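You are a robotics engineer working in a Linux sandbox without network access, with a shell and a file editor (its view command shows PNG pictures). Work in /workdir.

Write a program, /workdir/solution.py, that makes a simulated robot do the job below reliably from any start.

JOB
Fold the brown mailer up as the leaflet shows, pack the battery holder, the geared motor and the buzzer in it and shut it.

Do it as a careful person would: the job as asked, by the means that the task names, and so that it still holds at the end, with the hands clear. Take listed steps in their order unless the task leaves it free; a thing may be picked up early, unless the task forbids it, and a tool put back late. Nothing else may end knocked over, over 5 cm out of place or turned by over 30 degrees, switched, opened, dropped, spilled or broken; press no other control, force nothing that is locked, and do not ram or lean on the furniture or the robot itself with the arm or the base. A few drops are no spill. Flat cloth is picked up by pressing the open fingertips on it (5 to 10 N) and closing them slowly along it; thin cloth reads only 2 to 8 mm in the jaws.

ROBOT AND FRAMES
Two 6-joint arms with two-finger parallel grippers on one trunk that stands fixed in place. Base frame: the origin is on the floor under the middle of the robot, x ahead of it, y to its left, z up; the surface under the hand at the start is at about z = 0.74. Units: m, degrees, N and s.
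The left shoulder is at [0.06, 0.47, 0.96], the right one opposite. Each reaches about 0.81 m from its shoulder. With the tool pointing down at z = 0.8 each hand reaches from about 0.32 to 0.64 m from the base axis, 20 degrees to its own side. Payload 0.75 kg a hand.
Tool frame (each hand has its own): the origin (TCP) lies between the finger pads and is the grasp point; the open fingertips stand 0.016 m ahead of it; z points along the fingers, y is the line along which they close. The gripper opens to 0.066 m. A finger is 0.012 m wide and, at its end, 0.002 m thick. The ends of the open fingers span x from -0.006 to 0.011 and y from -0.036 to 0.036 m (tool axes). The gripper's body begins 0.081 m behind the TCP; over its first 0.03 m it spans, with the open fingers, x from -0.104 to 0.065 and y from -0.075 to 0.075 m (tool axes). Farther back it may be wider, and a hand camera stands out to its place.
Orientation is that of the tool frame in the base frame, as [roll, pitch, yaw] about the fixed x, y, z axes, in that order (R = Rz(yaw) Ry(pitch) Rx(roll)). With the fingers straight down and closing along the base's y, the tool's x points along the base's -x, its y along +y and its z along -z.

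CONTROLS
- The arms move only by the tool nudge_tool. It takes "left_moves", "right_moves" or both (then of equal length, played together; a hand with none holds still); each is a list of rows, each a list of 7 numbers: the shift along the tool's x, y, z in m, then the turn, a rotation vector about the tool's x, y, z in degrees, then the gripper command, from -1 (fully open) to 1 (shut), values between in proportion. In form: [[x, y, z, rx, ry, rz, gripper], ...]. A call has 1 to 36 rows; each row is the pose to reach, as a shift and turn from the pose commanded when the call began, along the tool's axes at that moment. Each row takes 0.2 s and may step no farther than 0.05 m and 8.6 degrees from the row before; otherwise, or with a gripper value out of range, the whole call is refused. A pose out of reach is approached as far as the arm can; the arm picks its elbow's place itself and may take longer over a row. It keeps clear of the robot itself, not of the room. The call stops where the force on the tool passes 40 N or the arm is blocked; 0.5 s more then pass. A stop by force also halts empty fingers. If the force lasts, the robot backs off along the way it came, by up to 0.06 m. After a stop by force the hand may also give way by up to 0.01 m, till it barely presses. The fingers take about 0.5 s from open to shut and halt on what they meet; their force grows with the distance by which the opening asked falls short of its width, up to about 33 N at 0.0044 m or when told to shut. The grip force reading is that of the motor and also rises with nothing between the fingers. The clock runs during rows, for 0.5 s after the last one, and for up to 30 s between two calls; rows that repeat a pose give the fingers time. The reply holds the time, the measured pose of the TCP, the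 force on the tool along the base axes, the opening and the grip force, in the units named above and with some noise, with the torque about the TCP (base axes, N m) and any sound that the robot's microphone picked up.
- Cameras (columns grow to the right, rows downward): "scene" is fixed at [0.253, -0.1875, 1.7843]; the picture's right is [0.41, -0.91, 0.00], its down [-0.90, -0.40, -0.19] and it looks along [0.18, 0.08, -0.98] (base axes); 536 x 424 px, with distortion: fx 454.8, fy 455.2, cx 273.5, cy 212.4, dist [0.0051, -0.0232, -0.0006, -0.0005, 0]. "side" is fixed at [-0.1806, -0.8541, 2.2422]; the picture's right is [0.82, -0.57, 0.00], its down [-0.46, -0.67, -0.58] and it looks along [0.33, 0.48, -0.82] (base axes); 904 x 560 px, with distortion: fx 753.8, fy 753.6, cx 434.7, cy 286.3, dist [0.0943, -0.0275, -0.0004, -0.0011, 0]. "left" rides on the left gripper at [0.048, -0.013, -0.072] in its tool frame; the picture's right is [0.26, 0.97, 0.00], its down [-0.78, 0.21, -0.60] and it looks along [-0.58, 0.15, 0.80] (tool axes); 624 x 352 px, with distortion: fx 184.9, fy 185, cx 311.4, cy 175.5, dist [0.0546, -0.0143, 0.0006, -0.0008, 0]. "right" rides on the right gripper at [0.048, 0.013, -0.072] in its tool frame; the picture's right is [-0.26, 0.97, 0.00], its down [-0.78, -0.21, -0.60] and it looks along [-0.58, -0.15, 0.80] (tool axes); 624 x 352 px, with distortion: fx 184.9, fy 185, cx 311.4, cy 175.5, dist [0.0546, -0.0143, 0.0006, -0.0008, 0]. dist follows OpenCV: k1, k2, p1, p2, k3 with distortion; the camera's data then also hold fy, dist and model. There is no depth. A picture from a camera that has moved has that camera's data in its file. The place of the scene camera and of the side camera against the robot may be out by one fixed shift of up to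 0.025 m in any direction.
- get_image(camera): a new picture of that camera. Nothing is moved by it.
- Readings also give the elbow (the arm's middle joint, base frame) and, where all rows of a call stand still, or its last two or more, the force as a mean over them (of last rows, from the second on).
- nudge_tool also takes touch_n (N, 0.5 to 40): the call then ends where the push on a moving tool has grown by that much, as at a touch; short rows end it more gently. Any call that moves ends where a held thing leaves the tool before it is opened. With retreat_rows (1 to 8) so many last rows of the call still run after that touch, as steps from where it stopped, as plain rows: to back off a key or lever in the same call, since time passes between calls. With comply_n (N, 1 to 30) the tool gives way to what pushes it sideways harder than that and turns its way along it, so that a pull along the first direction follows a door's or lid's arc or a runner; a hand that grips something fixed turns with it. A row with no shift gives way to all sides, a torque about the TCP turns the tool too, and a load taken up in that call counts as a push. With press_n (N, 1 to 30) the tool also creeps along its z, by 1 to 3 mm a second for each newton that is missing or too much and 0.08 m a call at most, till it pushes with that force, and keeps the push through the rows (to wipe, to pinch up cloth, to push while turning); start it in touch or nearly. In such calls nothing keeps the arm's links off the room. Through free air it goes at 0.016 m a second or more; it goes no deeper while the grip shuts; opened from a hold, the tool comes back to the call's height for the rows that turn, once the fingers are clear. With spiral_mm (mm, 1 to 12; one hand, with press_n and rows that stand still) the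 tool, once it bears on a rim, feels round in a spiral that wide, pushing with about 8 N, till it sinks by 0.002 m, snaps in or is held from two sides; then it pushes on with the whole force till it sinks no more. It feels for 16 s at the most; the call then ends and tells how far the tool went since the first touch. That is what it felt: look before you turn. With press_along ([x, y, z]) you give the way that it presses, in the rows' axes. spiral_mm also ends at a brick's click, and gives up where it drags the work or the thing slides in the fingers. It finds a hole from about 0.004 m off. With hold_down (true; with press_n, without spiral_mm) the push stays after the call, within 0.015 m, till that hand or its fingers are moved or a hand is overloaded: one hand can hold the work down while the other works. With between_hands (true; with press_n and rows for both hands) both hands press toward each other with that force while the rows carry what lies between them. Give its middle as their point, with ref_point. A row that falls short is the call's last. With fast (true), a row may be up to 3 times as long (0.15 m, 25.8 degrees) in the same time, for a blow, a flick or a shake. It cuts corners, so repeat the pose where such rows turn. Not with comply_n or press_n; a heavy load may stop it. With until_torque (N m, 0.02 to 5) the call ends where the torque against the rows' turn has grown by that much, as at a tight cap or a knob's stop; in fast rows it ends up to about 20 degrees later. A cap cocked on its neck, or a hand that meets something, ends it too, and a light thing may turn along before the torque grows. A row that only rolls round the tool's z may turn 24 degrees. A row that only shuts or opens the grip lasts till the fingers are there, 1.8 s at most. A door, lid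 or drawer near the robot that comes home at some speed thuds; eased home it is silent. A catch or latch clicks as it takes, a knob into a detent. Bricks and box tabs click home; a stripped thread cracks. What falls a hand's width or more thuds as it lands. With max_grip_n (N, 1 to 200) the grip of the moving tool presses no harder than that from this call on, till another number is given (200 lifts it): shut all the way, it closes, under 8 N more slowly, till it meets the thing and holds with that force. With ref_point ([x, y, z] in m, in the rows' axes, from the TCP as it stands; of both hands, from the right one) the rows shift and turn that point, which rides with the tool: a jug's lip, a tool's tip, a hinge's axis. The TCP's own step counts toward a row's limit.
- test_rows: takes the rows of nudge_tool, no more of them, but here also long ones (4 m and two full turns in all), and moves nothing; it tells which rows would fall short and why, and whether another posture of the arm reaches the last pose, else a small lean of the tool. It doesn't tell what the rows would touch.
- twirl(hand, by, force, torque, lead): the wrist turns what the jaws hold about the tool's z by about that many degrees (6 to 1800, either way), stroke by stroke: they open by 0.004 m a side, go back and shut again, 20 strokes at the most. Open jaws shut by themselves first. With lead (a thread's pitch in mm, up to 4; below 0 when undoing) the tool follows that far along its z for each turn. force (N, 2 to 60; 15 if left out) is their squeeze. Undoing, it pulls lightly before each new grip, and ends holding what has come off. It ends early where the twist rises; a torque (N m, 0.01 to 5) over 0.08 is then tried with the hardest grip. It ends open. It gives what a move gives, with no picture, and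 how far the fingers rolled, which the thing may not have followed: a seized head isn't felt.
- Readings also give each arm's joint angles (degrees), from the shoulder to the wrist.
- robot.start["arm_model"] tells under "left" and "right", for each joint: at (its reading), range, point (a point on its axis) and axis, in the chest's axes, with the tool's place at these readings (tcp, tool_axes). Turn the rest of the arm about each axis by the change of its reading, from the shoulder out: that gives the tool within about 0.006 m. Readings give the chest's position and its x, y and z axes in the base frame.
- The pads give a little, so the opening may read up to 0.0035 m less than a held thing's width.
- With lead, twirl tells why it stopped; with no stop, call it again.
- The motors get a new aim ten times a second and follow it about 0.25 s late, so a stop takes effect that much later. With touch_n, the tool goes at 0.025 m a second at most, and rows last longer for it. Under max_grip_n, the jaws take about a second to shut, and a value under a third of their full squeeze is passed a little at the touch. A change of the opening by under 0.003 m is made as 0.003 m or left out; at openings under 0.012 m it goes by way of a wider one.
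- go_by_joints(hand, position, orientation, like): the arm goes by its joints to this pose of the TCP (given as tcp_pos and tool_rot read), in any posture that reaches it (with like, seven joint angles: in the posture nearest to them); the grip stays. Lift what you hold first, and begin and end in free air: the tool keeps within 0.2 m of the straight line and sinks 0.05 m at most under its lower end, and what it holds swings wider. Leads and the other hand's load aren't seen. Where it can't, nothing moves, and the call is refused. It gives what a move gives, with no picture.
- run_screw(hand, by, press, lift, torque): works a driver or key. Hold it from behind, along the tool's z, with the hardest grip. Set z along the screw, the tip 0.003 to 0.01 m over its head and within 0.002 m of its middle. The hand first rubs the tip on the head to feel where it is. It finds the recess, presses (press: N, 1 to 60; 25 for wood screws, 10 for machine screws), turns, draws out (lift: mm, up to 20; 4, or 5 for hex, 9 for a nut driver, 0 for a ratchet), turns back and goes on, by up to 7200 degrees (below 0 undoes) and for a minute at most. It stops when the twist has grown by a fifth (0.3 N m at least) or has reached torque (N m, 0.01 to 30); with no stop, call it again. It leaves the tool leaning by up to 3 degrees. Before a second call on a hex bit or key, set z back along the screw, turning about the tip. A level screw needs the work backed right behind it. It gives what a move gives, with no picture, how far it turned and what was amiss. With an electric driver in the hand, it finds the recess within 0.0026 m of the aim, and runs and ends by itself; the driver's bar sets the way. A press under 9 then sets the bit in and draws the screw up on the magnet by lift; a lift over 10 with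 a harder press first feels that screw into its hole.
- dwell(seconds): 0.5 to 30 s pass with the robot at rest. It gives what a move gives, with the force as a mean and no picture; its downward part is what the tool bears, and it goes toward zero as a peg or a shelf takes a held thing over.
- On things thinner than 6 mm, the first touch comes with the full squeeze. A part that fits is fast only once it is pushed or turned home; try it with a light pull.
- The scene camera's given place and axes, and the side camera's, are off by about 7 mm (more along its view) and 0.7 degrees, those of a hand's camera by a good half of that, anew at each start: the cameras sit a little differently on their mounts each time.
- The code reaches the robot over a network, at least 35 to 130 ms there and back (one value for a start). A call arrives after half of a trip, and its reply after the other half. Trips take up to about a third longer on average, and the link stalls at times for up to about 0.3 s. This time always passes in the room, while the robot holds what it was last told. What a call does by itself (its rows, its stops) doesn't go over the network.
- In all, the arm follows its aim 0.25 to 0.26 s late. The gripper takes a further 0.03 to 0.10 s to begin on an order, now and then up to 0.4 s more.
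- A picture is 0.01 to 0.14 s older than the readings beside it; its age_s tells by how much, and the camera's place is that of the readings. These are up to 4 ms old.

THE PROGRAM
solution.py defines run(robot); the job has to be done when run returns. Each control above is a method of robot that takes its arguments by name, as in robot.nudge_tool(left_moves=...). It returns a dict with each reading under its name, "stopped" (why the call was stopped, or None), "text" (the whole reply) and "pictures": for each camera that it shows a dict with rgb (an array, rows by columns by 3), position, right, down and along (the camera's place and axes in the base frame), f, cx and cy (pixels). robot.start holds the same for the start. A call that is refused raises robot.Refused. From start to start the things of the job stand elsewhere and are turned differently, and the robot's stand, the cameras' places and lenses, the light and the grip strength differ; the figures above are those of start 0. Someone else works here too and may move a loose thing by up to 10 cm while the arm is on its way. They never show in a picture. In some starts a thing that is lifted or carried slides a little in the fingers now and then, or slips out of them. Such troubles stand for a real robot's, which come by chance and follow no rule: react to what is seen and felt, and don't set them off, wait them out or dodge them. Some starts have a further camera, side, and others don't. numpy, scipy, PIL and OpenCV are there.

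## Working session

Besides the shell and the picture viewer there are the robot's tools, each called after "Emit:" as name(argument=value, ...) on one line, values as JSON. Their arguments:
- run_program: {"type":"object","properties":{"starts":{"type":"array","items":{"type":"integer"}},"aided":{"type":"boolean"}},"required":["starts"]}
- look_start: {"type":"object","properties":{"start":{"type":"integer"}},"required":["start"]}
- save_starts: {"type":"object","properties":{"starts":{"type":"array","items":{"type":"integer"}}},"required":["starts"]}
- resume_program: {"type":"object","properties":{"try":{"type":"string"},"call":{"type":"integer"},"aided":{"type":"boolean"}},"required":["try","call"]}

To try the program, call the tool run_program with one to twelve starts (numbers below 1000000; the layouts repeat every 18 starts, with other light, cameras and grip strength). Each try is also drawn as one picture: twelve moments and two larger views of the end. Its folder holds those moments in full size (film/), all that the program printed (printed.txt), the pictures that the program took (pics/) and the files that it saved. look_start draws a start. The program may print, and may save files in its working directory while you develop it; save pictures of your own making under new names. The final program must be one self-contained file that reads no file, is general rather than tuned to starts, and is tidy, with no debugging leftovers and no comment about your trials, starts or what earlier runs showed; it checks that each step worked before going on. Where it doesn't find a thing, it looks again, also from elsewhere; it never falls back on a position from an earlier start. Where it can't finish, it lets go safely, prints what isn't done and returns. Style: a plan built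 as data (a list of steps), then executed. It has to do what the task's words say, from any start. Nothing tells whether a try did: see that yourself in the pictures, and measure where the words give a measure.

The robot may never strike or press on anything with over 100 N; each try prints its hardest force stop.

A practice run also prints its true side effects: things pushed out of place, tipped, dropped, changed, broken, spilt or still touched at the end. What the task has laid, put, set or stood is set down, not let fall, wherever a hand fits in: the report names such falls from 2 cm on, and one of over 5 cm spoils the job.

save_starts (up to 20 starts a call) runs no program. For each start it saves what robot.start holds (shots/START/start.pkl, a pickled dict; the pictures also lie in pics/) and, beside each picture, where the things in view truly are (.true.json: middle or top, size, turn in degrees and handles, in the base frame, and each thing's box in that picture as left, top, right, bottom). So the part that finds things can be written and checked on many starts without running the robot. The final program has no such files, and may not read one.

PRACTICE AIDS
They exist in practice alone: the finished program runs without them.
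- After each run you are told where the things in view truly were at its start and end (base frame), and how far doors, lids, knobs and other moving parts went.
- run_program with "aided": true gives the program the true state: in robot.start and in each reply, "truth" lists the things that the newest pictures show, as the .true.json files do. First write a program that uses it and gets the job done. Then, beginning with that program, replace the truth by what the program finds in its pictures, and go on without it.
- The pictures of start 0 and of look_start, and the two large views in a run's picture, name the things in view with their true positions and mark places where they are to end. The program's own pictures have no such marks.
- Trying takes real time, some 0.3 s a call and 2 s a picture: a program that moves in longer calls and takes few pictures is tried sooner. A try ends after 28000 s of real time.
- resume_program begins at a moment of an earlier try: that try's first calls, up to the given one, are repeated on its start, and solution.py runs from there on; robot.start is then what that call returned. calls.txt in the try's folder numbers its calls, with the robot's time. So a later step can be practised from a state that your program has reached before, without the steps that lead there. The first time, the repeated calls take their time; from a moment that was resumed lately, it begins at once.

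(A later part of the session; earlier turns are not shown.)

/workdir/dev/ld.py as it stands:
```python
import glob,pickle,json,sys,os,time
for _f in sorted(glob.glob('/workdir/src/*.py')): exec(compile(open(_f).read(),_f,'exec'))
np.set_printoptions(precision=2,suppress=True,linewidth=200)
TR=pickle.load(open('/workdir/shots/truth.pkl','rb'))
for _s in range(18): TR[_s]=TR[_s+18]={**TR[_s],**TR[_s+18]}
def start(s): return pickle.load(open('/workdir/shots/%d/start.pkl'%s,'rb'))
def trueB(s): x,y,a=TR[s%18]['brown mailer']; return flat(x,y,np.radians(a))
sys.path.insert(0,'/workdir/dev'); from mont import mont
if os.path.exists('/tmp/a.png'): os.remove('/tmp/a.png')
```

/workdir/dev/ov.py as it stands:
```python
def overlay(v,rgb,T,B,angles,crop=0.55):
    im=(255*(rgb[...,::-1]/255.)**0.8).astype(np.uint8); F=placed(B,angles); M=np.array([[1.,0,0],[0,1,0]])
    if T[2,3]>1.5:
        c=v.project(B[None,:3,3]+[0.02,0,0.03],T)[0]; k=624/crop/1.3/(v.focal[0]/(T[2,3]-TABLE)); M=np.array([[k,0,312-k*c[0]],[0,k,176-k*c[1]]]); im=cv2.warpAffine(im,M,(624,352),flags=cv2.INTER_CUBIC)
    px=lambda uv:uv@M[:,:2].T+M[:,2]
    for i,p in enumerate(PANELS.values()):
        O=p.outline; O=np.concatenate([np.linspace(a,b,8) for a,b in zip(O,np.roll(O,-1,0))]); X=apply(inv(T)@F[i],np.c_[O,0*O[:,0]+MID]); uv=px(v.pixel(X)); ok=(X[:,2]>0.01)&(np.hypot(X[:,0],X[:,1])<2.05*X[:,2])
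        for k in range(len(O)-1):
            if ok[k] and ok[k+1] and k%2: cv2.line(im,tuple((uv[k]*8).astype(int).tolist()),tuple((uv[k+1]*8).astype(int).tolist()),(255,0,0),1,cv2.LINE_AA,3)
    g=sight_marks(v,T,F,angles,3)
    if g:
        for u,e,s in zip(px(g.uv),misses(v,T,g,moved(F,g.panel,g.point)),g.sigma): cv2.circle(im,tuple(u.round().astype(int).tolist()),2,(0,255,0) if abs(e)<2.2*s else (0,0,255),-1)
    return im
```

View /workdir/runs/067_start36/film.png

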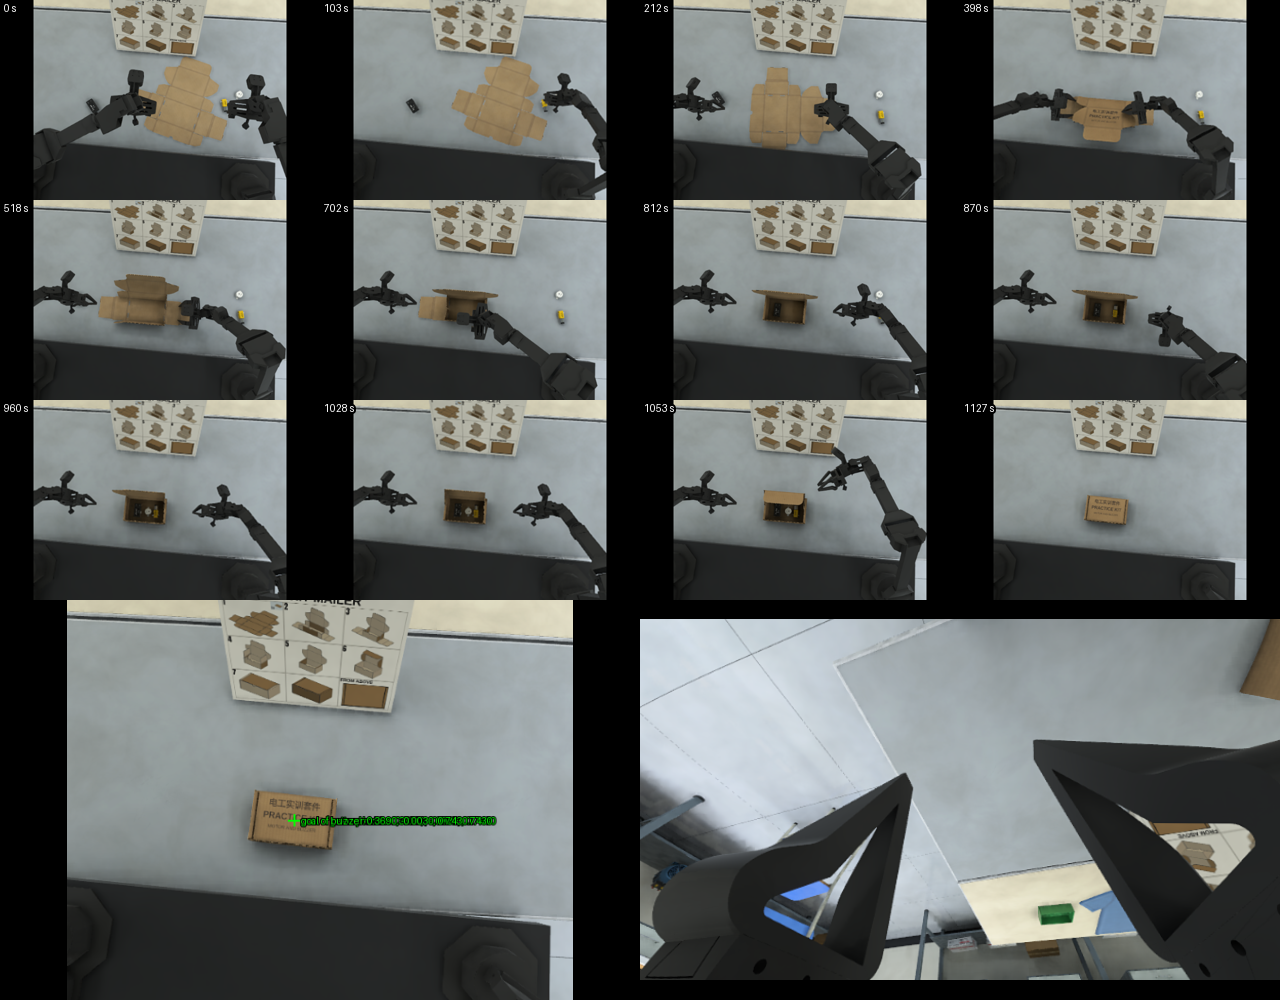

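```bash
cd /workdir; cp -r src /workdir/dev/src_067; grep -E "TROUBLE|AGAIN|END|REFUSED" runs/067_*/log.txt | cut -c1-330
```

```text
runs/067_start36/log.txt:END [] calls 435 t=1127 RI=99 RT=80 LO=90 LFE=90 LT=94 front=90 LBE=90 LI=86 back=89 RFE=90 RO=90 LW=93 lid=0 tuck=63 RBE=90 RW=89
runs/067_start38/log.txt:END [] calls 449 t=1121 RI=99 LO=90 LBE=90 LT=86 LI=93 back=89 LFE=90 LW=91 front=90 lid=0 RBE=90 RO=90 tuck=64 RT=80 RFE=90 RW=92
runs/067_start40/log.txt:   TROUBLE [314] the geared motor lies awkwardly ['pack:1666', 'hover_over:1208', 'above:1643']
runs/067_start40/log.txt:AGAIN 14 pack the geared motor call 328 t=834
runs/067_start40/log.txt:END [] calls 465 t=1178 LBE=90 LO=90 LT=84 back=89 LI=96 LW=93 LFE=90 lid=1 front=90 RBE=90 RO=90 tuck=65 RW=90 RFE=90 RT=83 RI=97
runs/067_start42/log.txt:END [] calls 434 t=1133 RI=99 RT=81 LO=90 LT=93 LFE=90 LI=86 LBE=90 front=90 back=89 LW=92 lid=0 RFE=90 RO=90 tuck=64 RBE=90 RW=92
runs/067_start43/log.txt:END [] calls 433 t=1120 LBE=90 LO=90 LT=88 back=89 LI=92 LW=92 LFE=90 lid=1 front=90 RBE=90 RO=90 tuck=64 RW=92 RFE=90 RT=82 RI=97
runs/067_start44/log.txt:   TROUBLE [305] stopped in row 2 (left hand): the force on the tool passed its limit at 40 N (the readings are from after the stop); the commanded pose is now the mea ['pack:1669', 'settle:880', 'play:827']
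runs/067_start44/log.txt:AGAIN 13 pack the battery holder call 321 t=793
runs/067_start44/log.txt:END [] calls 482 t=1187 LBE=90 LO=90 LT=91 back=89 LI=88 LW=90 LFE=90 lid=0 front=90 RBE=90 RO=90 tuck=64 RW=94 RT=80 RI=99 RFE=90
runs/067_start45/log.txt:AGAIN 4 pry the tuck up call 93 t=183
runs/067_start45/log.txt:AGAIN 4 pry the tuck up call 112 t=223
runs/067_start45/log.txt:   TROUBLE [326] the battery holder lies awkwardly ['pack:1666', 'hover_over:1208', 'above:1643']
runs/067_start45/log.txt:AGAIN 13 pack the battery holder call 340 t=866
runs/067_start45/log.txt:END [] calls 497 t=1253 back=89 LBE=90 LO=90 lid=0 LT=86 LW=89 front=90 LFE=90 LI=93 RBE=90 RO=90 tuck=65 RW=92 RFE=90 RT=80 RI=99
runs/067_start47/log.txt:   TROUBLE [247] right hand out of reach, approached as far as the arm can: row 3 (row 3: the arm would meet the other arm; short by 0.014 m and 1.0 degrees) ['fold_side:1596', 'roll_side:1551', 'leave:846']
runs/067_start47/log.txt:AGAIN 11 fold the right side and lock it call 263 t=684
runs/067_start47/log.txt:   TROUBLE [290] the tabs did not click home ['fold_side:1597', 'lock_side:1567']
runs/067_start47/log.txt:AGAIN 11 fold the right side and lock it call 308 t=809
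runs/067_start47/log.txt:   TROUBLE [329] right hand out of reach, approached as far as the arm can: row 3 (row 3: the arm would meet the other arm; short by 0.011 m and 1.0 degrees) ['fold_side:1596', 'roll_side:1551', 'leave:846']
runs/067_start47/log.txt:AGAIN 11 fold the right side and lock it call 345 t=881
runs/067_start47/log.txt:   TROUBLE [371] the tabs did not click home ['fold_side:1597', 'lock_side:1567']
runs/067_start47/log.txt:END ['fold the right side and lock it'] calls 399 t=1020 LO=0 LT=0 LI=0 LFE=96 LBE=92 front=90 back=91 LW=0 lid=1 RO=90 RFE=90 RBE=90 tuck=10 RT=94 RI=86 RW=1
runs/067_start49/log.txt:   TROUBLE [243] right hand out of reach, approached as far as the arm can: row 3 (row 3: the arm would meet the other arm; short by 0.004 m and 0.0 degrees) ['fold_side:1596', 'roll_side:1551', 'leave:846']
runs/067_start49/log.txt:AGAIN 11 fold the right side and lock it call 259 t=697
runs/067_start49/log.txt:   TROUBLE [369] the buzzer is not in the fingers ['pack:1671', 'carry:1659']
runs/067_start49/log.txt:AGAIN 15 pack the buzzer call 383 t=950
runs/067_start49/log.txt:END [] calls 491 t=1244 RI=96 RT=84 LO=90 LFE=90 LT=94 LI=85 front=90 LBE=90 back=89 LW=92 RFE=90 RO=90 lid=0 tuck=64 RBE=90 RW=91
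runs/067_start51/log.txt:AGAIN 4 pry the tuck up call 92 t=187
runs/067_start51/log.txt:END [] calls 452 t=1164 LBE=90 back=89 LW=89 lid=0 LO=90 LT=88 LI=91 RBE=90 tuck=63 LFE=90 RW=95 front=90 RO=90 RFE=90 RT=80 RI=99
runs/067_start52/log.txt:END [] calls 449 t=1143 LO=90 LT=93 LFE=90 LI=86 LBE=90 front=90 back=89 LW=94 lid=-0 RO=90 RFE=90 RBE=90 tuck=65 RT=80 RI=99 RW=94
runs/067_start53/log.txt:END [] calls 425 t=1097 LBE=90 back=89 LO=90 LW=90 LT=93 lid=1 LI=86 LFE=90 front=90 RBE=90 tuck=65 RO=90 RW=93 RFE=90 RT=82 RI=98
```

```bash
cd /workdir; cat dev/mv.sh dev/ph.sh; sed -n '/STEP 11/,$p' runs/067_start47/log.txt | cut -c1-260 | head -40; dev/mv.sh 067_start47 236 248
```

```text
#!/bin/bash
# mv.sh RUN from to [pattern]
awk -v a=$2 -v b=$3 '{n=substr($1,2)+0} n>=a && n<=b' /workdir/runs/$1/moves.txt | grep -E "${4:-nudge|dwell|go_by}" | sed -E 's/<[a-z_]+:[0-9]+//g; s/ nudge//; s/ [0-9]+s / /; s/\[ +/[/g; s/ +/ /g'
#!/bin/bash
# ph.sh RUN STEP [pattern]: moves of the first try of a step
read a b <<< $(grep -E "^(STEP|AGAIN|END)" /workdir/runs/$1/log.txt | grep -A1 "^STEP $2 " | sed -E 's/.*calls? ([0-9]+).*/\1/' | tr '\n' ' ')
/workdir/dev/mv.sh $1 $a $b "$3"
STEP 11 fold the right side and lock it call 219 t=592
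 [222] fold_side:1581 (0.372 0.004 -90.2) err(-1.2 0.3 0.7) 380/447 front=81(79) back=71(71) LFE=96(96)
 [231] fold_side:1591 (0.372 0.004 -89.8) err(-0.9 0.5 0.1) 338/389 front=90(90) RO=7(5)
   [246] roll_side:1545<fold_side:1596: heard: click, click
   [247] leave:846<roll_side:1551<fold_side:1596: right hand out of reach, approached as far as the arm can: row 3 (row 3: the arm would meet the other arm; short by 0.014 m and 1.0 degrees)
   TROUBLE [247] right hand out of reach, approached as far as the arm can: row 3 (row 3: the arm would meet the other arm; short by 0.014 m and 1.0 degrees) ['fold_side:1596', 'roll_side:1551', 'leave:846']
   [248] retrace:835<withdraw:1825: right hand out of reach, approached as far as the arm can: row 22 (row 22: the arm would meet the other arm; short by 0.004 m and 0.0 degrees)
 [261] watch:1285 (0.370 0.006 -87.5) err(0.1 0.8 0.4) 467/559,454/548,495/574 back=88(71) RO=93(90) RT=63(79) RI=70(100) RFE=91(90) RBE=88(90)
AGAIN 11 fold the right side and lock it call 263 t=684
 [266] fold_side:1581 (0.370 0.007 -87.7) err(-1.0 1.0 0.2) 262/307 back=88(88)
 [274] fold_side:1591 (0.370 0.001 -90.3) err(-0.0 1.3 0.6) 277/340 
   TROUBLE [290] the tabs did not click home ['fold_side:1597', 'lock_side:1567']
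 [306] watch:1285 (0.371 0.006 -87.7) err(0.6 1.0 0.2) 458/551,446/539,481/570 back=91(88) LFE=93(96) RT=65(94) RI=68(86)
AGAIN 11 fold the right side and lock it call 308 t=809
 [311] fold_side:1581 (0.372 0.007 -87.9) err(-0.4 1.3 -0.0) 263/300 back=91(91)
 [317] fold_side:1591 (0.372 0.003 -90.1) err(-1.0 1.7 0.8) 265/318 
   [329] leave:846<roll_side:1551<fold_side:1596: right hand out of reach, approached as far as the arm can: row 3 (row 3: the arm would meet the other arm; short by 0.011 m and 1.0 degrees)
   TROUBLE [329] right hand out of reach, approached as far as the arm can: row 3 (row 3: the arm would meet the other arm; short by 0.011 m and 1.0 degrees) ['fold_side:1596', 'roll_side:1551', 'leave:846']
   [330] retrace:835<withdraw:1825: right hand out of reach, approached as far as the arm can: row 22 (row 22: the arm would meet the other arm; short by 0.004 m and 1.0 degrees)
 [343] watch:1285 (0.372 0.004 -87.5) err(0.4 0.3 0.4) 450/535,444/539,473/576 RT=74(91) RI=59(88)
AGAIN 11 fold the right side and lock it call 345 t=881
 [348] fold_side:1581 (0.372 0.006 -87.7) err(-1.2 0.8 0.2) 271/312 
 [355] fold_side:1591 (0.373 0.001 -89.9) err(-0.4 0.7 0.0) 254/322 
   TROUBLE [371] the tabs did not click home ['fold_side:1597', 'lock_side:1567']
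 [387] watch:1285 (0.375 0.004 -87.5) err(0.4 1.4 0.4) 439/524,446/533,461/573 RT=60(94) RI=107(86)
END ['fold the right side and lock it'] calls 399 t=1020 LO=0 LT=0 LI=0 LFE=96 LBE=92 front=90 back=91 LW=0 lid=1 RO=90 RFE=90 RBE=90 tuck=10 RT=94 RI=86 RW=1
[236] leave:846 | r [177. 4.1 67.7] off[-1.7 0.1 -0.1] F[-1 1 2] w0.0
[237] seat_back:1519 | r [124.4 116.3 125.5] off[-0.6 -0.7 0.5] F[3 -7 3] w0.0
[238] seat_back:1520 | r [129.6 55.5 127.7] off[4.6 8.5 2.7] F[-3 12 -3] w0.0
[239] leave:846 | r [230.5 20.2 123.9] off[0.5 0.2 -1.1] F[-2 7 -6] w0.0
[240] roll_side:1538 | r [170.8 3.5 62.6] off[-0.3 -0.5 -1.6] F[2 -1 -5] w60.0
[241] roll_side:1540 | r [88. 5.4 72.2] off[1.9 1.4 0.5] F[5 -5 4] w59.8
[242] roll_side:1541 | r [87.5 16.2 30.5] off[-1.2 5.1 9.2] F[7 -3 14] w22.3
[243] roll_side:1542 | r [91.9 19.1 29.7] off[0.7 7.6 11. ] F[3 -4 19] w8.9
[244] roll_side:1545 | r [91.5 18.9 29.6] off[-2.4 7. 13.8] F[-2 -1 8] w8.3
[245] roll_side:1545 | r [90.8 19.2 29.2] off[-3.1 7.3 14.5] F[-8 5 9] w10.9
[246] roll_side:1545 | r [92. 19.1 27.9] off[-1.9 7.3 11.2] F[9 -3 12] w8.9
[247] leave:846 | r [90.7 11. 21.9] off[-47.8 7. -55.6] F[6 -3 -1] w34.8
[248] retrace:835 | l [-34.1 -59.1 41.6] off[-2.5 1.4 0.1] F[-6 -2 21] w2.1 | r [91.4 12.2 13.4] off[15.1 5.9 -41.7] F[5 -2 3] w11.2
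```

```bash
cd /workdir; cat src/40_arm.py
```

```text
# ---------------------------------------------------------------- the arms

SHOULDER = {'left': np.array([0.06, 0.47, 0.96]), 'right': np.array([0.06, -0.47, 0.96])}
UPPER_ARM, FOREARM, HAND = np.array([0.06, 0, 0.3]), 0.3, 0.1997
JOINT_AXES = (2, 1, 1, 2, 1, 2)
JOINT_SIGNS = {'left': np.array([-1, 1, 1, -1, 1, -1]), 'right': np.ones(6)}
JOINT_LOW, JOINT_HIGH = np.radians([[-174, -103, 3, -174, -104, -174], [174, 69, 177, 174, 125, 174]])
MASSES = [(1, 0.8, (0.02, 0, 0.21)), (2, 0.32, (0, 0, 0.1)), (3, 0.41, (0, 0, -0.05)), (4, 0.115, (0, 0, 0.04)),
          (5, 0.85, (-0.015, 0, -0.105))]                       # joint, kilograms, place in the joint's frame
SAG = np.radians([0, 0.14, 0.11, 0.55, 0.15, 0])                # for each N m of the arm's weight
GIVE = np.radians([0.75, 0.15, 0.16, 0.8, 0.35, 2.0])           # for each N m that the tool exerts
PLAY = np.radians([0.12, 0.1, 0.42, 0.18, 0.2, 0.22])           # by how much friction keeps a joint short
PLAY_UNDER_LOAD = np.radians([0, 0.075, 0, 0, 0, 0])
FLAW_SPREAD = np.repeat([0.003, 0.005, 0.005, 0.008, 0.015, 0.06], 3)   # stand, camera mount and joint zeros
OPEN, TIP = 0.066, np.array([0.0035, 0, 0.0153])
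REACH, CLEAR_OF_TRUNK = 0.58, 0.26                              # the wrist's greatest radius and its least x


def chain(hand, q):
    """The frame after each joint; the last is the tool's."""
    R, axes = np.eye(3), []
    for angle, axis in zip(q, JOINT_AXES):
        R = R @ (rz if axis == 2 else ry)(angle)
        axes.append(R)
    elbow = SHOULDER[hand] + axes[1] @ UPPER_ARM
    wrist = elbow + axes[2][:, 2] * FOREARM
    return list(map(pose, axes, (SHOULDER[hand], SHOULDER[hand], elbow, wrist, wrist, wrist + R[:, 2] * HAND)))


def joints_for(hand, T, near):
    """The joint angles nearest to near that put the tool at T, or None."""
    wrist = T[:3, 3] - T[:3, 2] * HAND - SHOULDER[hand]
    a, b, d = np.linalg.norm(UPPER_ARM), FOREARM, np.linalg.norm(wrist)
    if d >= a + b:
        return None
    crook = np.arctan2(UPPER_ARM[0], UPPER_ARM[2])
    q1 = np.arctan2(wrist[1], wrist[0])
    q2 = np.arctan2(np.hypot(*wrist[:2]), wrist[2]) - np.arccos((a * a + d * d - b * b) / (2 * a * d)) - crook
    q3 = np.pi - np.arccos((a * a + b * b - d * d) / (2 * a * b)) + crook
    M = (rz(q1) @ ry(q2 + q3)).T @ T[:3, :3]
    postures = np.array([[q1, q2, q3, np.arctan2(s * M[1, 2], s * M[0, 2]), s * np.arccos(np.clip(M[2, 2], -1, 1)),
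                          np.arctan2(s * M[2, 1], -s * M[2, 0])] for s in (1, -1)])
    change = (postures - near + np.pi) % (2 * np.pi) - np.pi
    return near + change[np.abs(change).sum(1).argmin()]


def within_limits(q, margin=0.0):
    return q is not None and (q > JOINT_LOW + margin).all() and (q < JOINT_HIGH - margin).all()


def joint_torques(hand, q, push):
    """The torques on the joints from the arm's weight, and those that make the tool exert the wrench push."""
    links = chain(hand, q)
    weight, load = np.zeros((2, 6))
    for j, (T, k) in enumerate(zip(links, JOINT_AXES)):
        axis, origin = T[:3, k], T[:3, 3]
        moment = sum(mass * (apply(links[i], place) - origin) for i, mass, place in MASSES if i >= j)
        weight[j] = 9.81 * (moment[0] * axis[1] - moment[1] * axis[0])
        load[j] = axis @ (np.cross(links[-1][:3, 3] - origin, push[:3]) + push[3:])
    return weight, load


Stop = namedtuple('Stop', 'T width push')


def way(azimuth, dip):
    return np.array([cosd(dip) * cosd(azimuth), cosd(dip) * sind(azimuth), -sind(dip)])


def inward(dip):
    return way(180, dip)


def stop(hand, B, tip, along, x_hint=-EY, width=0.0, finger=None, push=(0, 0, 0)):
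    """A place on a hand's way, given in the frame B with X toward the hand's own side.

    tip is where the fingertips are, or the one that lies toward finger; push is the force that they exert.
    """
    mirror = np.array([OWN[hand], 1, 1])
    z = unit(mirror * along)
    y = unit(np.cross(z, mirror * x_hint))
    offset = TIP if finger is None else TIP + EY * np.sign(y @ (mirror * finger)) * (width / 2 + 0.001)
    T = B @ pose(np.c_[np.cross(y, z), y, z], mirror * tip) @ pose(p=-offset)
    force = B[:3, :3] @ (mirror * push)
    return Stop(T, width, np.r_[force, np.cross(T[:3, :3] @ offset, force)])


class Arm:
    """One arm's readings, its flaws as the survey found them, and what it was last told."""

    def __init__(self, hand, start):
        self.hand, self.flaws, self.finger_marks = hand, np.zeros(18), []
        self.lag, self.opening = np.zeros(6), OPEN
        self.take(start)
        self.halt()
        self.trail = [self.row()]               # the rows played since it left free air, in step with the other arm's
        self.given_mount = inv(self.read) @ View(start['pictures'][hand]).given

    def take(self, reply):
        rotation = Rotation.from_euler('xyz', reply[f'{self.hand}_tool_rot'], degrees=True)
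        self.read = pose(rotation.as_matrix(), reply[f'{self.hand}_tcp_pos'])
        self.width = reply[f'{self.hand}_grip_width']
        rough = np.radians(np.delete(reply[f'{self.hand}_joint angles'], 2)) * JOINT_SIGNS[self.hand]
        fine = joints_for(self.hand, self.read, rough)
        self.q = fine if fine is not None and np.abs(fine - rough).max() < 0.02 else rough

    def halt(self):
        """After a stop the measured pose counts as commanded, and the motors keep their lead over it."""
        self.command, self.aim, self.strained = self.read, self.q, self.q
        self.push, self.bias = np.zeros((2, 6))
        self.kept = self.lead(joint_torques(self.hand, self.q, self.push)[0])

    def lead(self, weight):
        """How far the motors have to aim beyond the joints, against weight and friction."""
        return (PLAY + PLAY_UNDER_LOAD * np.abs(weight)) * self.lag - SAG * weight

    def stand(self, flaws):
        return pose(p=SHOULDER[self.hand]) @ exp6(flaws[:6]) @ pose(p=-SHOULDER[self.hand])

    def tool(self, q=None, flaws=None):
        """Where the tool truly is at these joint readings."""
        flaws = self.flaws if flaws is None else flaws
        return self.stand(flaws) @ chain(self.hand, (self.q if q is None else q) + flaws[12:])[-1]

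    def mount(self, flaws=None):
        return self.given_mount @ exp6((self.flaws if flaws is None else flaws)[6:12])

    def joints(self, T, near):
        q = joints_for(self.hand, inv(self.stand(self.flaws)) @ T, near + self.flaws[12:])
        return None if q is None else q - self.flaws[12:]

    def order(self, q, push):
        """Sets the command that brings the joints to q against weight and friction, with the tool exerting push."""
        weight, load = joint_torques(self.hand, q, push)
        strained = q + GIVE * load
        self.lag = np.clip(self.lag + (strained - self.strained) / np.radians(0.1), -1, 1)
        self.aim, self.strained, self.push = q, strained, push
        self.command = chain(self.hand, strained + self.lead(weight) - self.kept + self.bias)[-1]

    def moves(self, rows):
        """Orders these rows, and returns them in the form that nudge_tool takes."""
        back, moves = inv(self.command), []
        for row in rows:
            self.order(row[:6], row[7:])
            self.opening, move = row[6], log6(back @ self.command)
            moves.append(np.r_[move[:3], np.degrees(move[3:]), np.clip(1 - 2 * row[6] / OPEN, -1, 1)].tolist())
        return moves

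    def shifted(self, by, width=None):
        """The stop that lies this far from the present aim, without any push."""
        return Stop(pose(p=by) @ self.tool(self.aim), self.opening if width is None else width, np.zeros(6))

    def row(self):
        return np.r_[self.aim, self.opening, self.push]

    def in_free_air(self):
        self.trail, self.bias = [self.row()] * len(self.trail), np.zeros(6)

    def line(self, q, T, n):
        """Joint aims for n even steps from q to T; the hand rolls the long way round where the short one is barred."""
        A = self.tool(q)
        lean = Rotation.align_vectors([T[:3, 2]], [A[:3, 2]])[0].as_rotvec()
        roll = heading((turn(lean) @ A[:3, :3]).T @ T[:3, :3])
        shares, path = np.arange(1, n + 1) / n, []
        for k in shares:
            q = self.joints(pose(turn(lean * k) @ A[:3, :3] @ rz(roll * k), A[:3, 3] + (T - A)[:3, 3] * k), q)
            if q is None:
                raise Trouble(f'a place is beyond the reach of the {self.hand} hand')
            path.append(q)
        path = np.array(path)
        path[:, 5] -= shares * 2 * np.pi * np.round(q[5] / (2 * np.pi))
        if not within_limits(path):
            raise Trouble(f'a joint of the {self.hand} arm would pass its limit')
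        return path

    def rows(self, stops, step):
        """Rows of joint aims, opening and push along straight lines through the stops."""
        rows = [self.row()]
        for T, width, push in [stops] if isinstance(stops, Stop) else stops:
            q, had, wanted = rows[-1][:6], rows[-1][6:], np.r_[width, push]
            eighth = log6(inv(self.tool(q)) @ self.tool(self.line(q, T, 8)[0]))
            n = 1 + int(max(8 * np.linalg.norm(eighth[:3]) / step, 8 * np.linalg.norm(eighth[3:]) / np.radians(6),
                            abs(width - had[0]) / 0.02, np.linalg.norm(push[:3] - had[1:4]) / 4))
            rows.extend(np.c_[self.line(q, T, n), np.linspace(had, wanted, n + 1)[1:]])
        return np.array(rows[1:])


def drawn_out(rows, n):
    """n rows at even steps along these."""
    old, new = np.linspace(0, 1, len(rows)), np.linspace(0, 1, n)
    return np.stack([np.interp(new, old, column) for column in np.transpose(rows)], 1)


class Rig:
    """The robot's controls, and what is known of the things on the table."""

    def __init__(self, robot):
        self.robot = robot
        self.arms = {hand: Arm(hand, robot.start) for hand in HANDS}
        self.clicks = 0
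        self.scene = None                       # the scene camera's true pose
        self.table = None                       # lines that bound the part of the table that is known to be free
        self.sideways = self.bench = None       # the two places at which the box is worked on
        self.B, self.angles = None, {}          # the box frame and the crease angles
        self.unsure, self.locked = [], set()    # creases that have moved since the last look, and that cannot move
        self.things = {}                        # where each thing lies on the table
        self.contents = None                    # the part of the box's floor that was covered before the last pick

    def expect(self, angles):
        """Notes the angles at which creases should come to rest, for the next look to test."""
        self.angles.update(angles)
        self.locked -= set(angles)
        self.unsure = [name for name in CREASES if name in angles or name in self.unsure]

    def take(self, reply):
        """Notes a reply's readings. Returns why the call ended early, if it did."""
        self.clicks += reply['text'].count('click')
        why = reply['stopped'] or ''.join(re.findall('.*out of reach.*', reply['text']))
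        for arm in self.arms.values():
            arm.take(reply)
            if why:
                arm.halt()
        return why

    @contextmanager
    def ordering(self):
        """Takes back what was noted of an order if the robot refuses it."""
        before = [vars(arm).copy() for arm in self.arms.values()]
        try:
            yield
        except self.robot.Refused as refusal:
            for arm, state in zip(self.arms.values(), before):
                vars(arm).update(state)
            raise Trouble(str(refusal)) from None

    def jump(self, hand, q):
        """Moves by the joints, in free air. This also ends the lead that a stop has left in the motors."""
        arm = self.arms[hand]
        with self.ordering():
            arm.bias, arm.kept = np.zeros((2, 6))
            arm.order(q, np.zeros(6))
            why = self.take(self.robot.go_by_joints(
                hand=hand, position=arm.command[:3, 3].tolist(),
                orientation=Rotation.from_matrix(arm.command[:3, :3]).as_euler('xyz', degrees=True).tolist(),
                like=np.insert(np.degrees(q * JOINT_SIGNS[hand]), 2, 0).tolist()))
        arm.in_free_air()
        if why:
            raise Trouble(why)

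    def play(self, paths, carrying=False, **options):
        """Plays the hands' rows together, the shorter path drawn out to the length of the longer.

        Card that springs off the fingers stops a call as a lost thing does; unless carrying, the hands then go on.
        """
        n, hands, done, stops = max(map(len, paths.values())), list(paths), 0, 0
        rows = {hand: drawn_out([arm.row(), *paths.get(hand, [])], n + 1) for hand, arm in self.arms.items()}
        while done < n:
            with self.ordering():
                moves = {f'{hand}_moves': self.arms[hand].moves(rows[hand][done + 1:][:36]) for hand in hands}
                why = self.take(self.robot.nudge_tool(**moves, **options))
            reached = done + 36
            if why:
                last = done + max(map(int, re.findall(r'row (\d+)', why)), default=0)
                reached = min(range(max(last - 3, done), min(last + 1, n)),
                              key=lambda k: sum(np.abs(rows[hand][k, :6] - self.arms[hand].q).sum() for hand in hands))
            for hand, arm in self.arms.items():
                arm.trail.extend(rows[hand][done + 1:reached + 1])
            done = reached
            if why:
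                hands, stops = HANDS, stops + 1
                if 'left the tool' not in why or stops > 4:
                    raise Trouble(why)
                if carrying:
                    return self.wait(1)

    def retrace(self):
        """Takes both hands back into free air by the way they came."""
        trails = {hand: np.array(arm.trail[::-1]) for hand, arm in self.arms.items()}
        n = 2 + max(np.flatnonzero(np.diff(trail, axis=0).any(1)).max(initial=0) for trail in trails.values())
        self.play({hand: np.r_[np.linspace(self.arms[hand].row(), trail[0], 5), trail[:n]]
                   for hand, trail in trails.items()})

    def both(self, stops, step=0.01, **options):
        self.play({hand: self.arms[hand].rows(own, step) for hand, own in stops.items()}, **options)

    def go(self, hand, stops, step=0.01, **options):
        self.both({hand: stops}, step, **options)

    def leave(self, hand, stops, step=0.015, **options):
        """Takes a hand off the work, into free air."""
        self.go(hand, stops, step, **options)
        self.arms[hand].in_free_air()

    def fly(self, stops):
        """A quick move through free air, with the grip's full force allowed again."""
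        arms = [self.arms[hand] for hand in stops]
        for arm in arms:
            arm.in_free_air()
        self.both(stops, 0.03, max_grip_n=200)
        for arm in arms:
            arm.in_free_air()
            if arm.kept.any() and arm.tool()[2, 3] > TABLE + 0.08:
                self.jump(arm.hand, arm.aim)

    def swing(self, hand, q):
        """Moves along a straight line in the joints, and rests at its end."""
        arm = self.arms[hand]
        tools = [arm.tool(on_the_way) for on_the_way in np.linspace(arm.aim, q, 21)]
        steps = np.array([log6(inv(A) @ B) for A, B in zip(tools, tools[1:])]).reshape(-1, 2, 3)
        n = 1 + int(20 * (np.linalg.norm(steps, axis=2) / [0.032, np.radians(6.5)]).max())
        last = np.r_[q, OPEN, np.zeros(6)]
        self.play({hand: np.r_[np.linspace(arm.row(), last, n + 1)[1:], [last, last]]})
        arm.in_free_air()

    def settle(self, hand, tolerance=0.001, tries=2):
        """Takes up what friction has left between a free hand and its aim."""
        arm = self.arms[hand]
        for _ in range(tries):
            if np.linalg.norm((arm.tool() - arm.tool(arm.aim))[:3, 3]) < tolerance:
                return
            short = arm.aim - arm.q
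            off = np.abs(short) > np.radians([0.06, 0.06, 0.08, 0.2, 0.12, 0.4])
            arm.bias = arm.bias + np.where(off & (np.sign(short) * arm.lag >= 0.5), 0.9 * short, 0)
            arm.lag = np.where(off, np.sign(short), arm.lag)
            self.play({hand: [arm.row()] * 2})

    def wait(self, seconds):
        self.take(self.robot.dwell(seconds=seconds))

    def look(self, camera):
        view = View(self.robot.get_image(camera=camera)['pictures'][camera])
        if camera in HANDS:
            arm = self.arms[camera]
            q = joints_for(camera, view.given @ inv(arm.given_mount), arm.q)
            arm.q = arm.q if q is None else q
            view.T = arm.tool() @ arm.mount()
            view.mask_fingers(arm.mount(), arm.width)
        elif self.scene is not None:
            view.T = self.scene
        return view
```

```bash
cd /workdir; cat dev/dry2.py; grep -A1 -h "^STEP 1 " runs/067_*/log.txt -B1 | grep left | cut -c1-200
```

```text
# dry run of src over layouts: reach and clearances.  usage: dry2.py [-q] starts...
import sys; exec(open('/workdir/dev/ld.py').read()); from clear import parts,sdf,cloud
CL=cloud(PANELS); QUIET='-q' in sys.argv
class Fake:
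    Refused=KeyError
    def __init__(s,n): s.start=start(n); s.n=0; s.t=0; s.pics=0
    def __getattr__(s,name):
        def f(**kw):
            s.n+=1; s.t+=kw.get('seconds',0)+0.5
            for k in ('left_moves','right_moves'):
                if k in kw:
                    r=np.array([[0]*7]+kw[k]); T=[exp6(np.r_[x[:3],np.radians(x[3:6])]) for x in r]; d=np.array([log6(inv(a)@b) for a,b in zip(T,T[1:])])
                    if np.linalg.norm(d[:,:3],axis=1).max()>0.049 or np.degrees(np.linalg.norm(d[:,3:],axis=1).max())>8.3: print('   ROW TOO LONG',where(),np.degrees(np.linalg.norm(d[:,3:],axis=1).max()))
            s.t+=0.2*len(kw.get('left_moves',kw.get('right_moves',[])))
            return dict(stopped=None,text='')
        return f
def where():
    import inspect
    return '<'.join('%s:%d'%(f.function,f.lineno) for f in inspect.stack(0) if '/src/' in f.filename and '40_arm' not in f.filename and '90_run' not in f.filename)[:44]
def take(s,r):
    s.clicks+=1
    for a in s.arms.values(): a.q=a.aim.copy(); a.width=max(a.opening,0.03 if 'pack' in where() else 0)
    return ""
Rig.take=take; Rig.look=lambda s,c:None; _play=Rig.play
def play(rig,paths,**kw):
    near={}; now={h:rig.arms[h].row() for h in HANDS}; paths={h:np.array(p) for h,p in paths.items()}; N=max(map(len,paths.values())); w=where()
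    import inspect; flying=any(f.function in('fly','pack','unpin','withdraw') for f in inspect.stack(0))
    def note(k,d,lim,f):
        if d<lim and d<near.get(k[:2],(9,))[0]: near[k[:2]]=(d,k[2],f)
    for f in np.linspace(0,1,min(N,4 if QUIET else 10)+1)[1:]:
        H={}
        for h in HANDS:
            row=now[h] if h not in paths else np.array([np.interp(f*len(paths[h]),np.arange(len(paths[h])+1),c) for c in np.r_[[now[h]],paths[h]].T])
            wr=chain(h,row[:6])[3][:3,3]
            if h in paths: note((h[0],'DECK','wrist'),np.hypot(max(wr[0]-0.176,0),max(abs(wr[2]-0.882)-0.02,0))-0.07,0.005,f)
            H[h]=(rig.arms[h].tool(row[:6]),parts(h,row[6]))
        for h,(T,PP) in H.items():
            for pn,(E,pts) in PP.items():
                W=apply(T,pts)
                if h in paths:
                    if not pn.startswith('tip'): note((h[0],'table',pn),W[:,2].min()-0.74,0.0 if pn[:3]=='fin' else 0.004,f)
                    note((h[0],'deck',pn),np.maximum(W[:,0]-0.176,np.abs(W[:,2]-0.882)-0.02).min(),0.006,f)
                if h=='left' and np.linalg.norm(T[:3,3]-H['right'][0][:3,3])<0.3:
                    Q=apply(inv(H['right'][0]),W)
                    for qn,(E2,_) in H['right'][1].items(): note(('l','HAND',pn+'/'+qn),sdf(E2,Q).min(),0.004,f)
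            if not flying or h not in paths or QUIET and 'pack' not in w: continue
            F=frames(rig.angles)
            for name,C in CL.items():
                Q=apply(inv(T)@rig.B@F[name],C)
                for pn,(E,pts) in PP.items(): note((h[0],name,pn),sdf(E,Q).min()-0.0015,0.003 if pn[:3]!='tip' else -0.001,f)
    q5=min(np.degrees(np.abs(p[:,4]).min()) for p in paths.values()); q3=min(np.degrees(p[:,2].min()) for p in paths.values())
    s=' '.join('%s.%s:%s %.0f@%.1f'%(h,p,n,d*1e3,f) for (h,n),(d,p,f) in near.items())+(' q5=%.0f'%q5 if q5<15 else '')+(' q3=%.0f'%q3 if q3<36 else '')+''.join(' LIM%d=%.0f'%(j+1,m) for p in paths.values() for j,m in enumerate(np.degrees(np.minimum(p[:,:6]-JOINT_LOW,JOINT_HIGH-p[:,:6]).min(0))) if m<(4 if j<3 else 8))
    if s: print('  ',w,s)
    _play(rig,paths,**kw)
Rig.play=play
def see(rig,hands=HANDS): rig.unsure=[]; rig.robot.pics+=1+len(hands)
def holds_more(rig): return True
def contents(rig): return np.array([(x+d,0) for x in getattr(rig,'slots',[]) for d in (-.015,0,.015)]).reshape(-1,2)
_fs=free_slot
def free_slot(rig,hand): x=_fs(rig,hand); rig.slots=getattr(rig,'slots',[])+[x]; return x
def find_thing(view,name,window=None):
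    if window: return RIG.things[name],1
    x,y,a=TR[S][name]; return flat(x,y,np.radians(a)),1
def survey(rig):
    B=rig.B=trueB(S); rig.angles=dict.fromkeys(CREASES,0.); v=View(rig.robot.start['pictures']['scene']); v.T=register(v,B,(0.02,0.012)).cameras[0]; stand_aside(rig)
    for arm in rig.arms.values():
        q=arm.aim
        for look in LOOKS: rig.swing(arm.hand,looking_at(arm,B,*look))
        rig.swing(arm.hand,q)
    rig.table=np.r_[find_table_edges(v,B),[(-1,0,-apply(B,CORNERS)[:,0].max())]]
_slide=slide
def slide(rig,name,choose): a=rig.things[name][:2,3]; _slide(rig,name,choose); print('   slid',name,a,rig.things[name][:2,3])
xyz=lambda B:'(%.3f %.3f %.0f)'%(*B[:2,3],np.degrees(heading(B)))
for S in map(int,[a for a in sys.argv[1:] if a[0]!='-']):
    print('start',S); RIG=Rig(Fake(S)); u=execute(RIG,build_plan()); withdraw(RIG); print('  =>',xyz(RIG.sideways),xyz(RIG.bench),[x.what for x in u][:1],RIG.robot.n,RIG.robot.pics,round(RIG.robot.t))
   (0.366 -0.165 -105.1) err(0.0 0.0 -0.0) left [-2.2  0.2 -0.3  5.5 -2.6  1.1] right [-0.8  0.7 -0.2  2.   0.1  0.1]
   (0.317 -0.121 -85.5) err(0.0 0.0 0.0) left [ 1.   0.2  0.2 -2.3  0.2  1.9] right [ 0.8  0.8 -0.6 -1.7 -1.6 -0.4]
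   (0.421 0.114 -48.9) err(-0.0 0.0 -0.0) left [-0.2  0.5 -0.2  1.8 -0.4 -4.6] right [-0.1  0.6 -0.   0.5 -0.5 -1.9]
   (0.318 -0.147 -97.9) err(-0.0 0.0 0.0) left [-0.2  0.2  0.1  1.5  2.6 -2.3] right [-0.8  0.7  0.1  3.5  1.8  1.6]
   (0.345 -0.104 -64.4) err(0.0 -0.0 -0.0) left [ 1.5  0.1  0.  -3.2 -0.3  4.7] right [ 0.7  0.5 -0.8 -0.9 -1.9 -0. ]
   (0.274 -0.105 -80.3) err(0.0 0.0 0.0) left [ 1.  -0.2  0.  -1.7  2.1 -2.3] right [ 0.4  0.6 -0.3  0.5 -0.5 -3. ]
   (0.318 -0.121 -50.3) err(0.0 0.0 0.0) left [ 0.  -0.1 -0.1 -0.  -0.6  0.3] right [ 0.3  0.5 -0.5 -1.1  0.9  1.2]
   (0.318 -0.020 -108.9) err(-0.0 0.0 0.0) left [ 1.4  0.  -0.3 -5.9 -1.  -1.6] right [-1.2 -0.4 -0.4  2.6  0.6 -1.2]
   (0.340 -0.172 -101.8) err(0.0 0.0 0.0) left [ 0.1  0.3 -0.3 -2.1  0.7  4. ] right [-1.3  0.5 -0.6  3.   3.2 -3.7]
   (0.342 0.052 -43.4) err(0.0 0.0 0.0) left [0.9 0.5 0.1 0.6 2.7 1.2] right [ 1.2 -0.1 -0.6 -0.8 -1.3 -1.1]
   (0.321 -0.094 -108.1) err(0.0 -0.0 0.0) left [ 0.4  0.6  0.2 -0.6  0.8 -1.3] right [ 1.7  0.7  0.  -5.4 -1.9 -4.4]
   (0.343 -0.017 -65.1) err(-0.0 0.0 -0.0) left [ 2.1 -0.6  0.2 -6.7  0.2 -0.3] right [ 1.4  0.5 -0.5 -4.2 -1.1 -3.7]
```

```bash
cd /workdir; cat dev/clear.py | head -60; cat dev/ld.py; cat dev/rs.py | head -30; grep -A12 "^\[247\]" runs/067_start47/texts.txt | cut -c1-200 | head -20
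```

```text
import numpy as np
from scipy.spatial import ConvexHull
def _box(x,y,z): return np.array([(a,b,c) for a in x for b in y for c in z],float)
def _parts(h,w):
    P={}; w=w*500
    sec=lambda t,x0,x1,y0,y1:_box((x0,x1),(w+y0,w+y1),(15.3-t,))
    for s,n in ((1,'+'),(-1,'-')):
        P['tip'+n]=np.r_[sec(0,-1.4,8.3,0,1.9),sec(6,-3.5,9.5,.6,4.5)]*[1,s,1]
        P['fin'+n]=np.r_[sec(6,-3.5,9.5,.6,4.5),sec(32,-13,15,3,16)]*[1,s,1]
        P['root'+n]=np.r_[sec(32,-13,15,3,16),sec(55,-25,25,5,26),sec(96,-23,23,5,24)]*[1,s,1]
    c=13 if h=='right' else -13
    P['rail']=_box((-22,22),(-75,75),(-81,-104)); P['block']=_box((-38,22),(-32,32),(-104,-215)); P['hump']=np.r_[_box((-38,),(-21,21),(-112,-133)),_box((-108,),(-21,21),(-94,-118))]; P['cam']=_box((44,66),(c-11,c+11),(-66,-89))
    return {k:v*1e-3 for k,v in P.items()}
_C={}
def parts(h,w):
    k=(h,round(w*1e3))
    if k not in _C:
        out={}
        for n,V in _parts(h,k[1]*1e-3).items():
            H=ConvexHull(V); E=np.unique(H.equations.round(6),axis=0); pts=[V]
            for s in H.simplices:
                for a,b in ((0,1),(1,2),(0,2)): pts.append(np.linspace(V[s[a]],V[s[b]],int(np.linalg.norm(V[s[a]]-V[s[b]])/0.006)+2))
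            out[n]=(E,np.unique(np.concatenate(pts).round(4),axis=0))
        _C[k]=out
    return _C[k]
def sdf(E,P): return (P@E[:,:3].T+E[:,3]).max(1)
def cloud(PANELS):
    import cv2
    out={}
    for n,(par,at,ax,O) in PANELS.items():
        e=np.concatenate([np.linspace(a,b,int(np.linalg.norm(a-b)/0.002)+1) for a,b in zip(O,np.roll(O,-1,0))])
        g=np.array([(x,y) for x in np.arange(O[:,0].min(),O[:,0].max(),0.004) for y in np.arange(O[:,1].min(),O[:,1].max(),0.004) if cv2.pointPolygonTest((O*1e3).astype(np.float32),(x*1e3,y*1e3),False)>0]).reshape(-1,2)
        p=np.r_[e,g]; out[n]=np.c_[p,0*p[:,0]+0.0015]
    return out
import glob,pickle,json,sys,os,time
for _f in sorted(glob.glob('/workdir/src/*.py')): exec(compile(open(_f).read(),_f,'exec'))
np.set_printoptions(precision=2,suppress=True,linewidth=200)
TR=pickle.load(open('/workdir/shots/truth.pkl','rb'))
for _s in range(18): TR[_s]=TR[_s+18]={**TR[_s],**TR[_s+18]}
def start(s): return pickle.load(open('/workdir/shots/%d/start.pkl'%s,'rb'))
def trueB(s): x,y,a=TR[s%18]['brown mailer']; return flat(x,y,np.radians(a))
sys.path.insert(0,'/workdir/dev'); from mont import mont
if os.path.exists('/tmp/a.png'): os.remove('/tmp/a.png')
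# replay of a saved see(): load(run,n) -> rig (look() returns the saved pictures), hands
exec(open('/workdir/dev/ld.py').read()); exec(open('/workdir/dev/ov.py').read())
class _U(pickle.Unpickler):
    def find_class(s, m, n): return globals()[n] if n in globals() and not m.startswith(('numpy', 'scipy')) else super().find_class(m, n)
class Saved:
    def __init__(s,d,n):
        s.pics={}; s.truth={}
        for k in range(3):
            f=glob.glob('%s/p%03d_*.pkl'%(d,n+k))
            if not f or (k and 'scene' in f[0]): break
            p,t=pickle.load(open(f[0],'rb')); c=f[0].split('_')[-1][:-4]
            if c in s.pics: break
            s.pics[c]=p; s.truth.update({x['name'].replace('brown mailer ',''):x for x in t or []})
    def get_image(s,camera): return {'pictures':s.pics}
def load(run,n):
    d='/workdir/runs/'+run; rig,_=_U(open('%s/s%03d.pkl'%(d,n),'rb')).load(); rig.robot=Saved(d,n); return rig,[c for c in rig.robot.pics if c!='scene']
def shots(rig,fit):
    return [overlay(rig.look(c),rig.robot.pics[c]['rgb'],T,fit.B,fit.angles,0.4) for c,T in zip(rig.robot.pics,fit.cameras)]
[247] clock: 657.6
left_tcp_pos: [0.3032, 0.0446, 0.7896]
left_tool_rot: [176.7, 20.0, 81.8]
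left_ft_force: [-2.8, 4.6, 13.5]
left_torque: [-0.17, -0.11, 0.22]
left_grip_width: 0.0021
left_finger_force: 20.3
left_joint angles: [55.9, 32.4, 0.0, 100.6, 20.9, 31.4, -58.2]
left_elbow: [0.178, 0.2951, 1.1819]
right_tcp_pos: [0.3737, -0.077, 0.7779]
right_tool_rot: [-171.7, 36.7, -172.4]
right_ft_force: [-3.4, -5.8, -1.1]
right_torque: [0.16, 0.01, 0.19]
```

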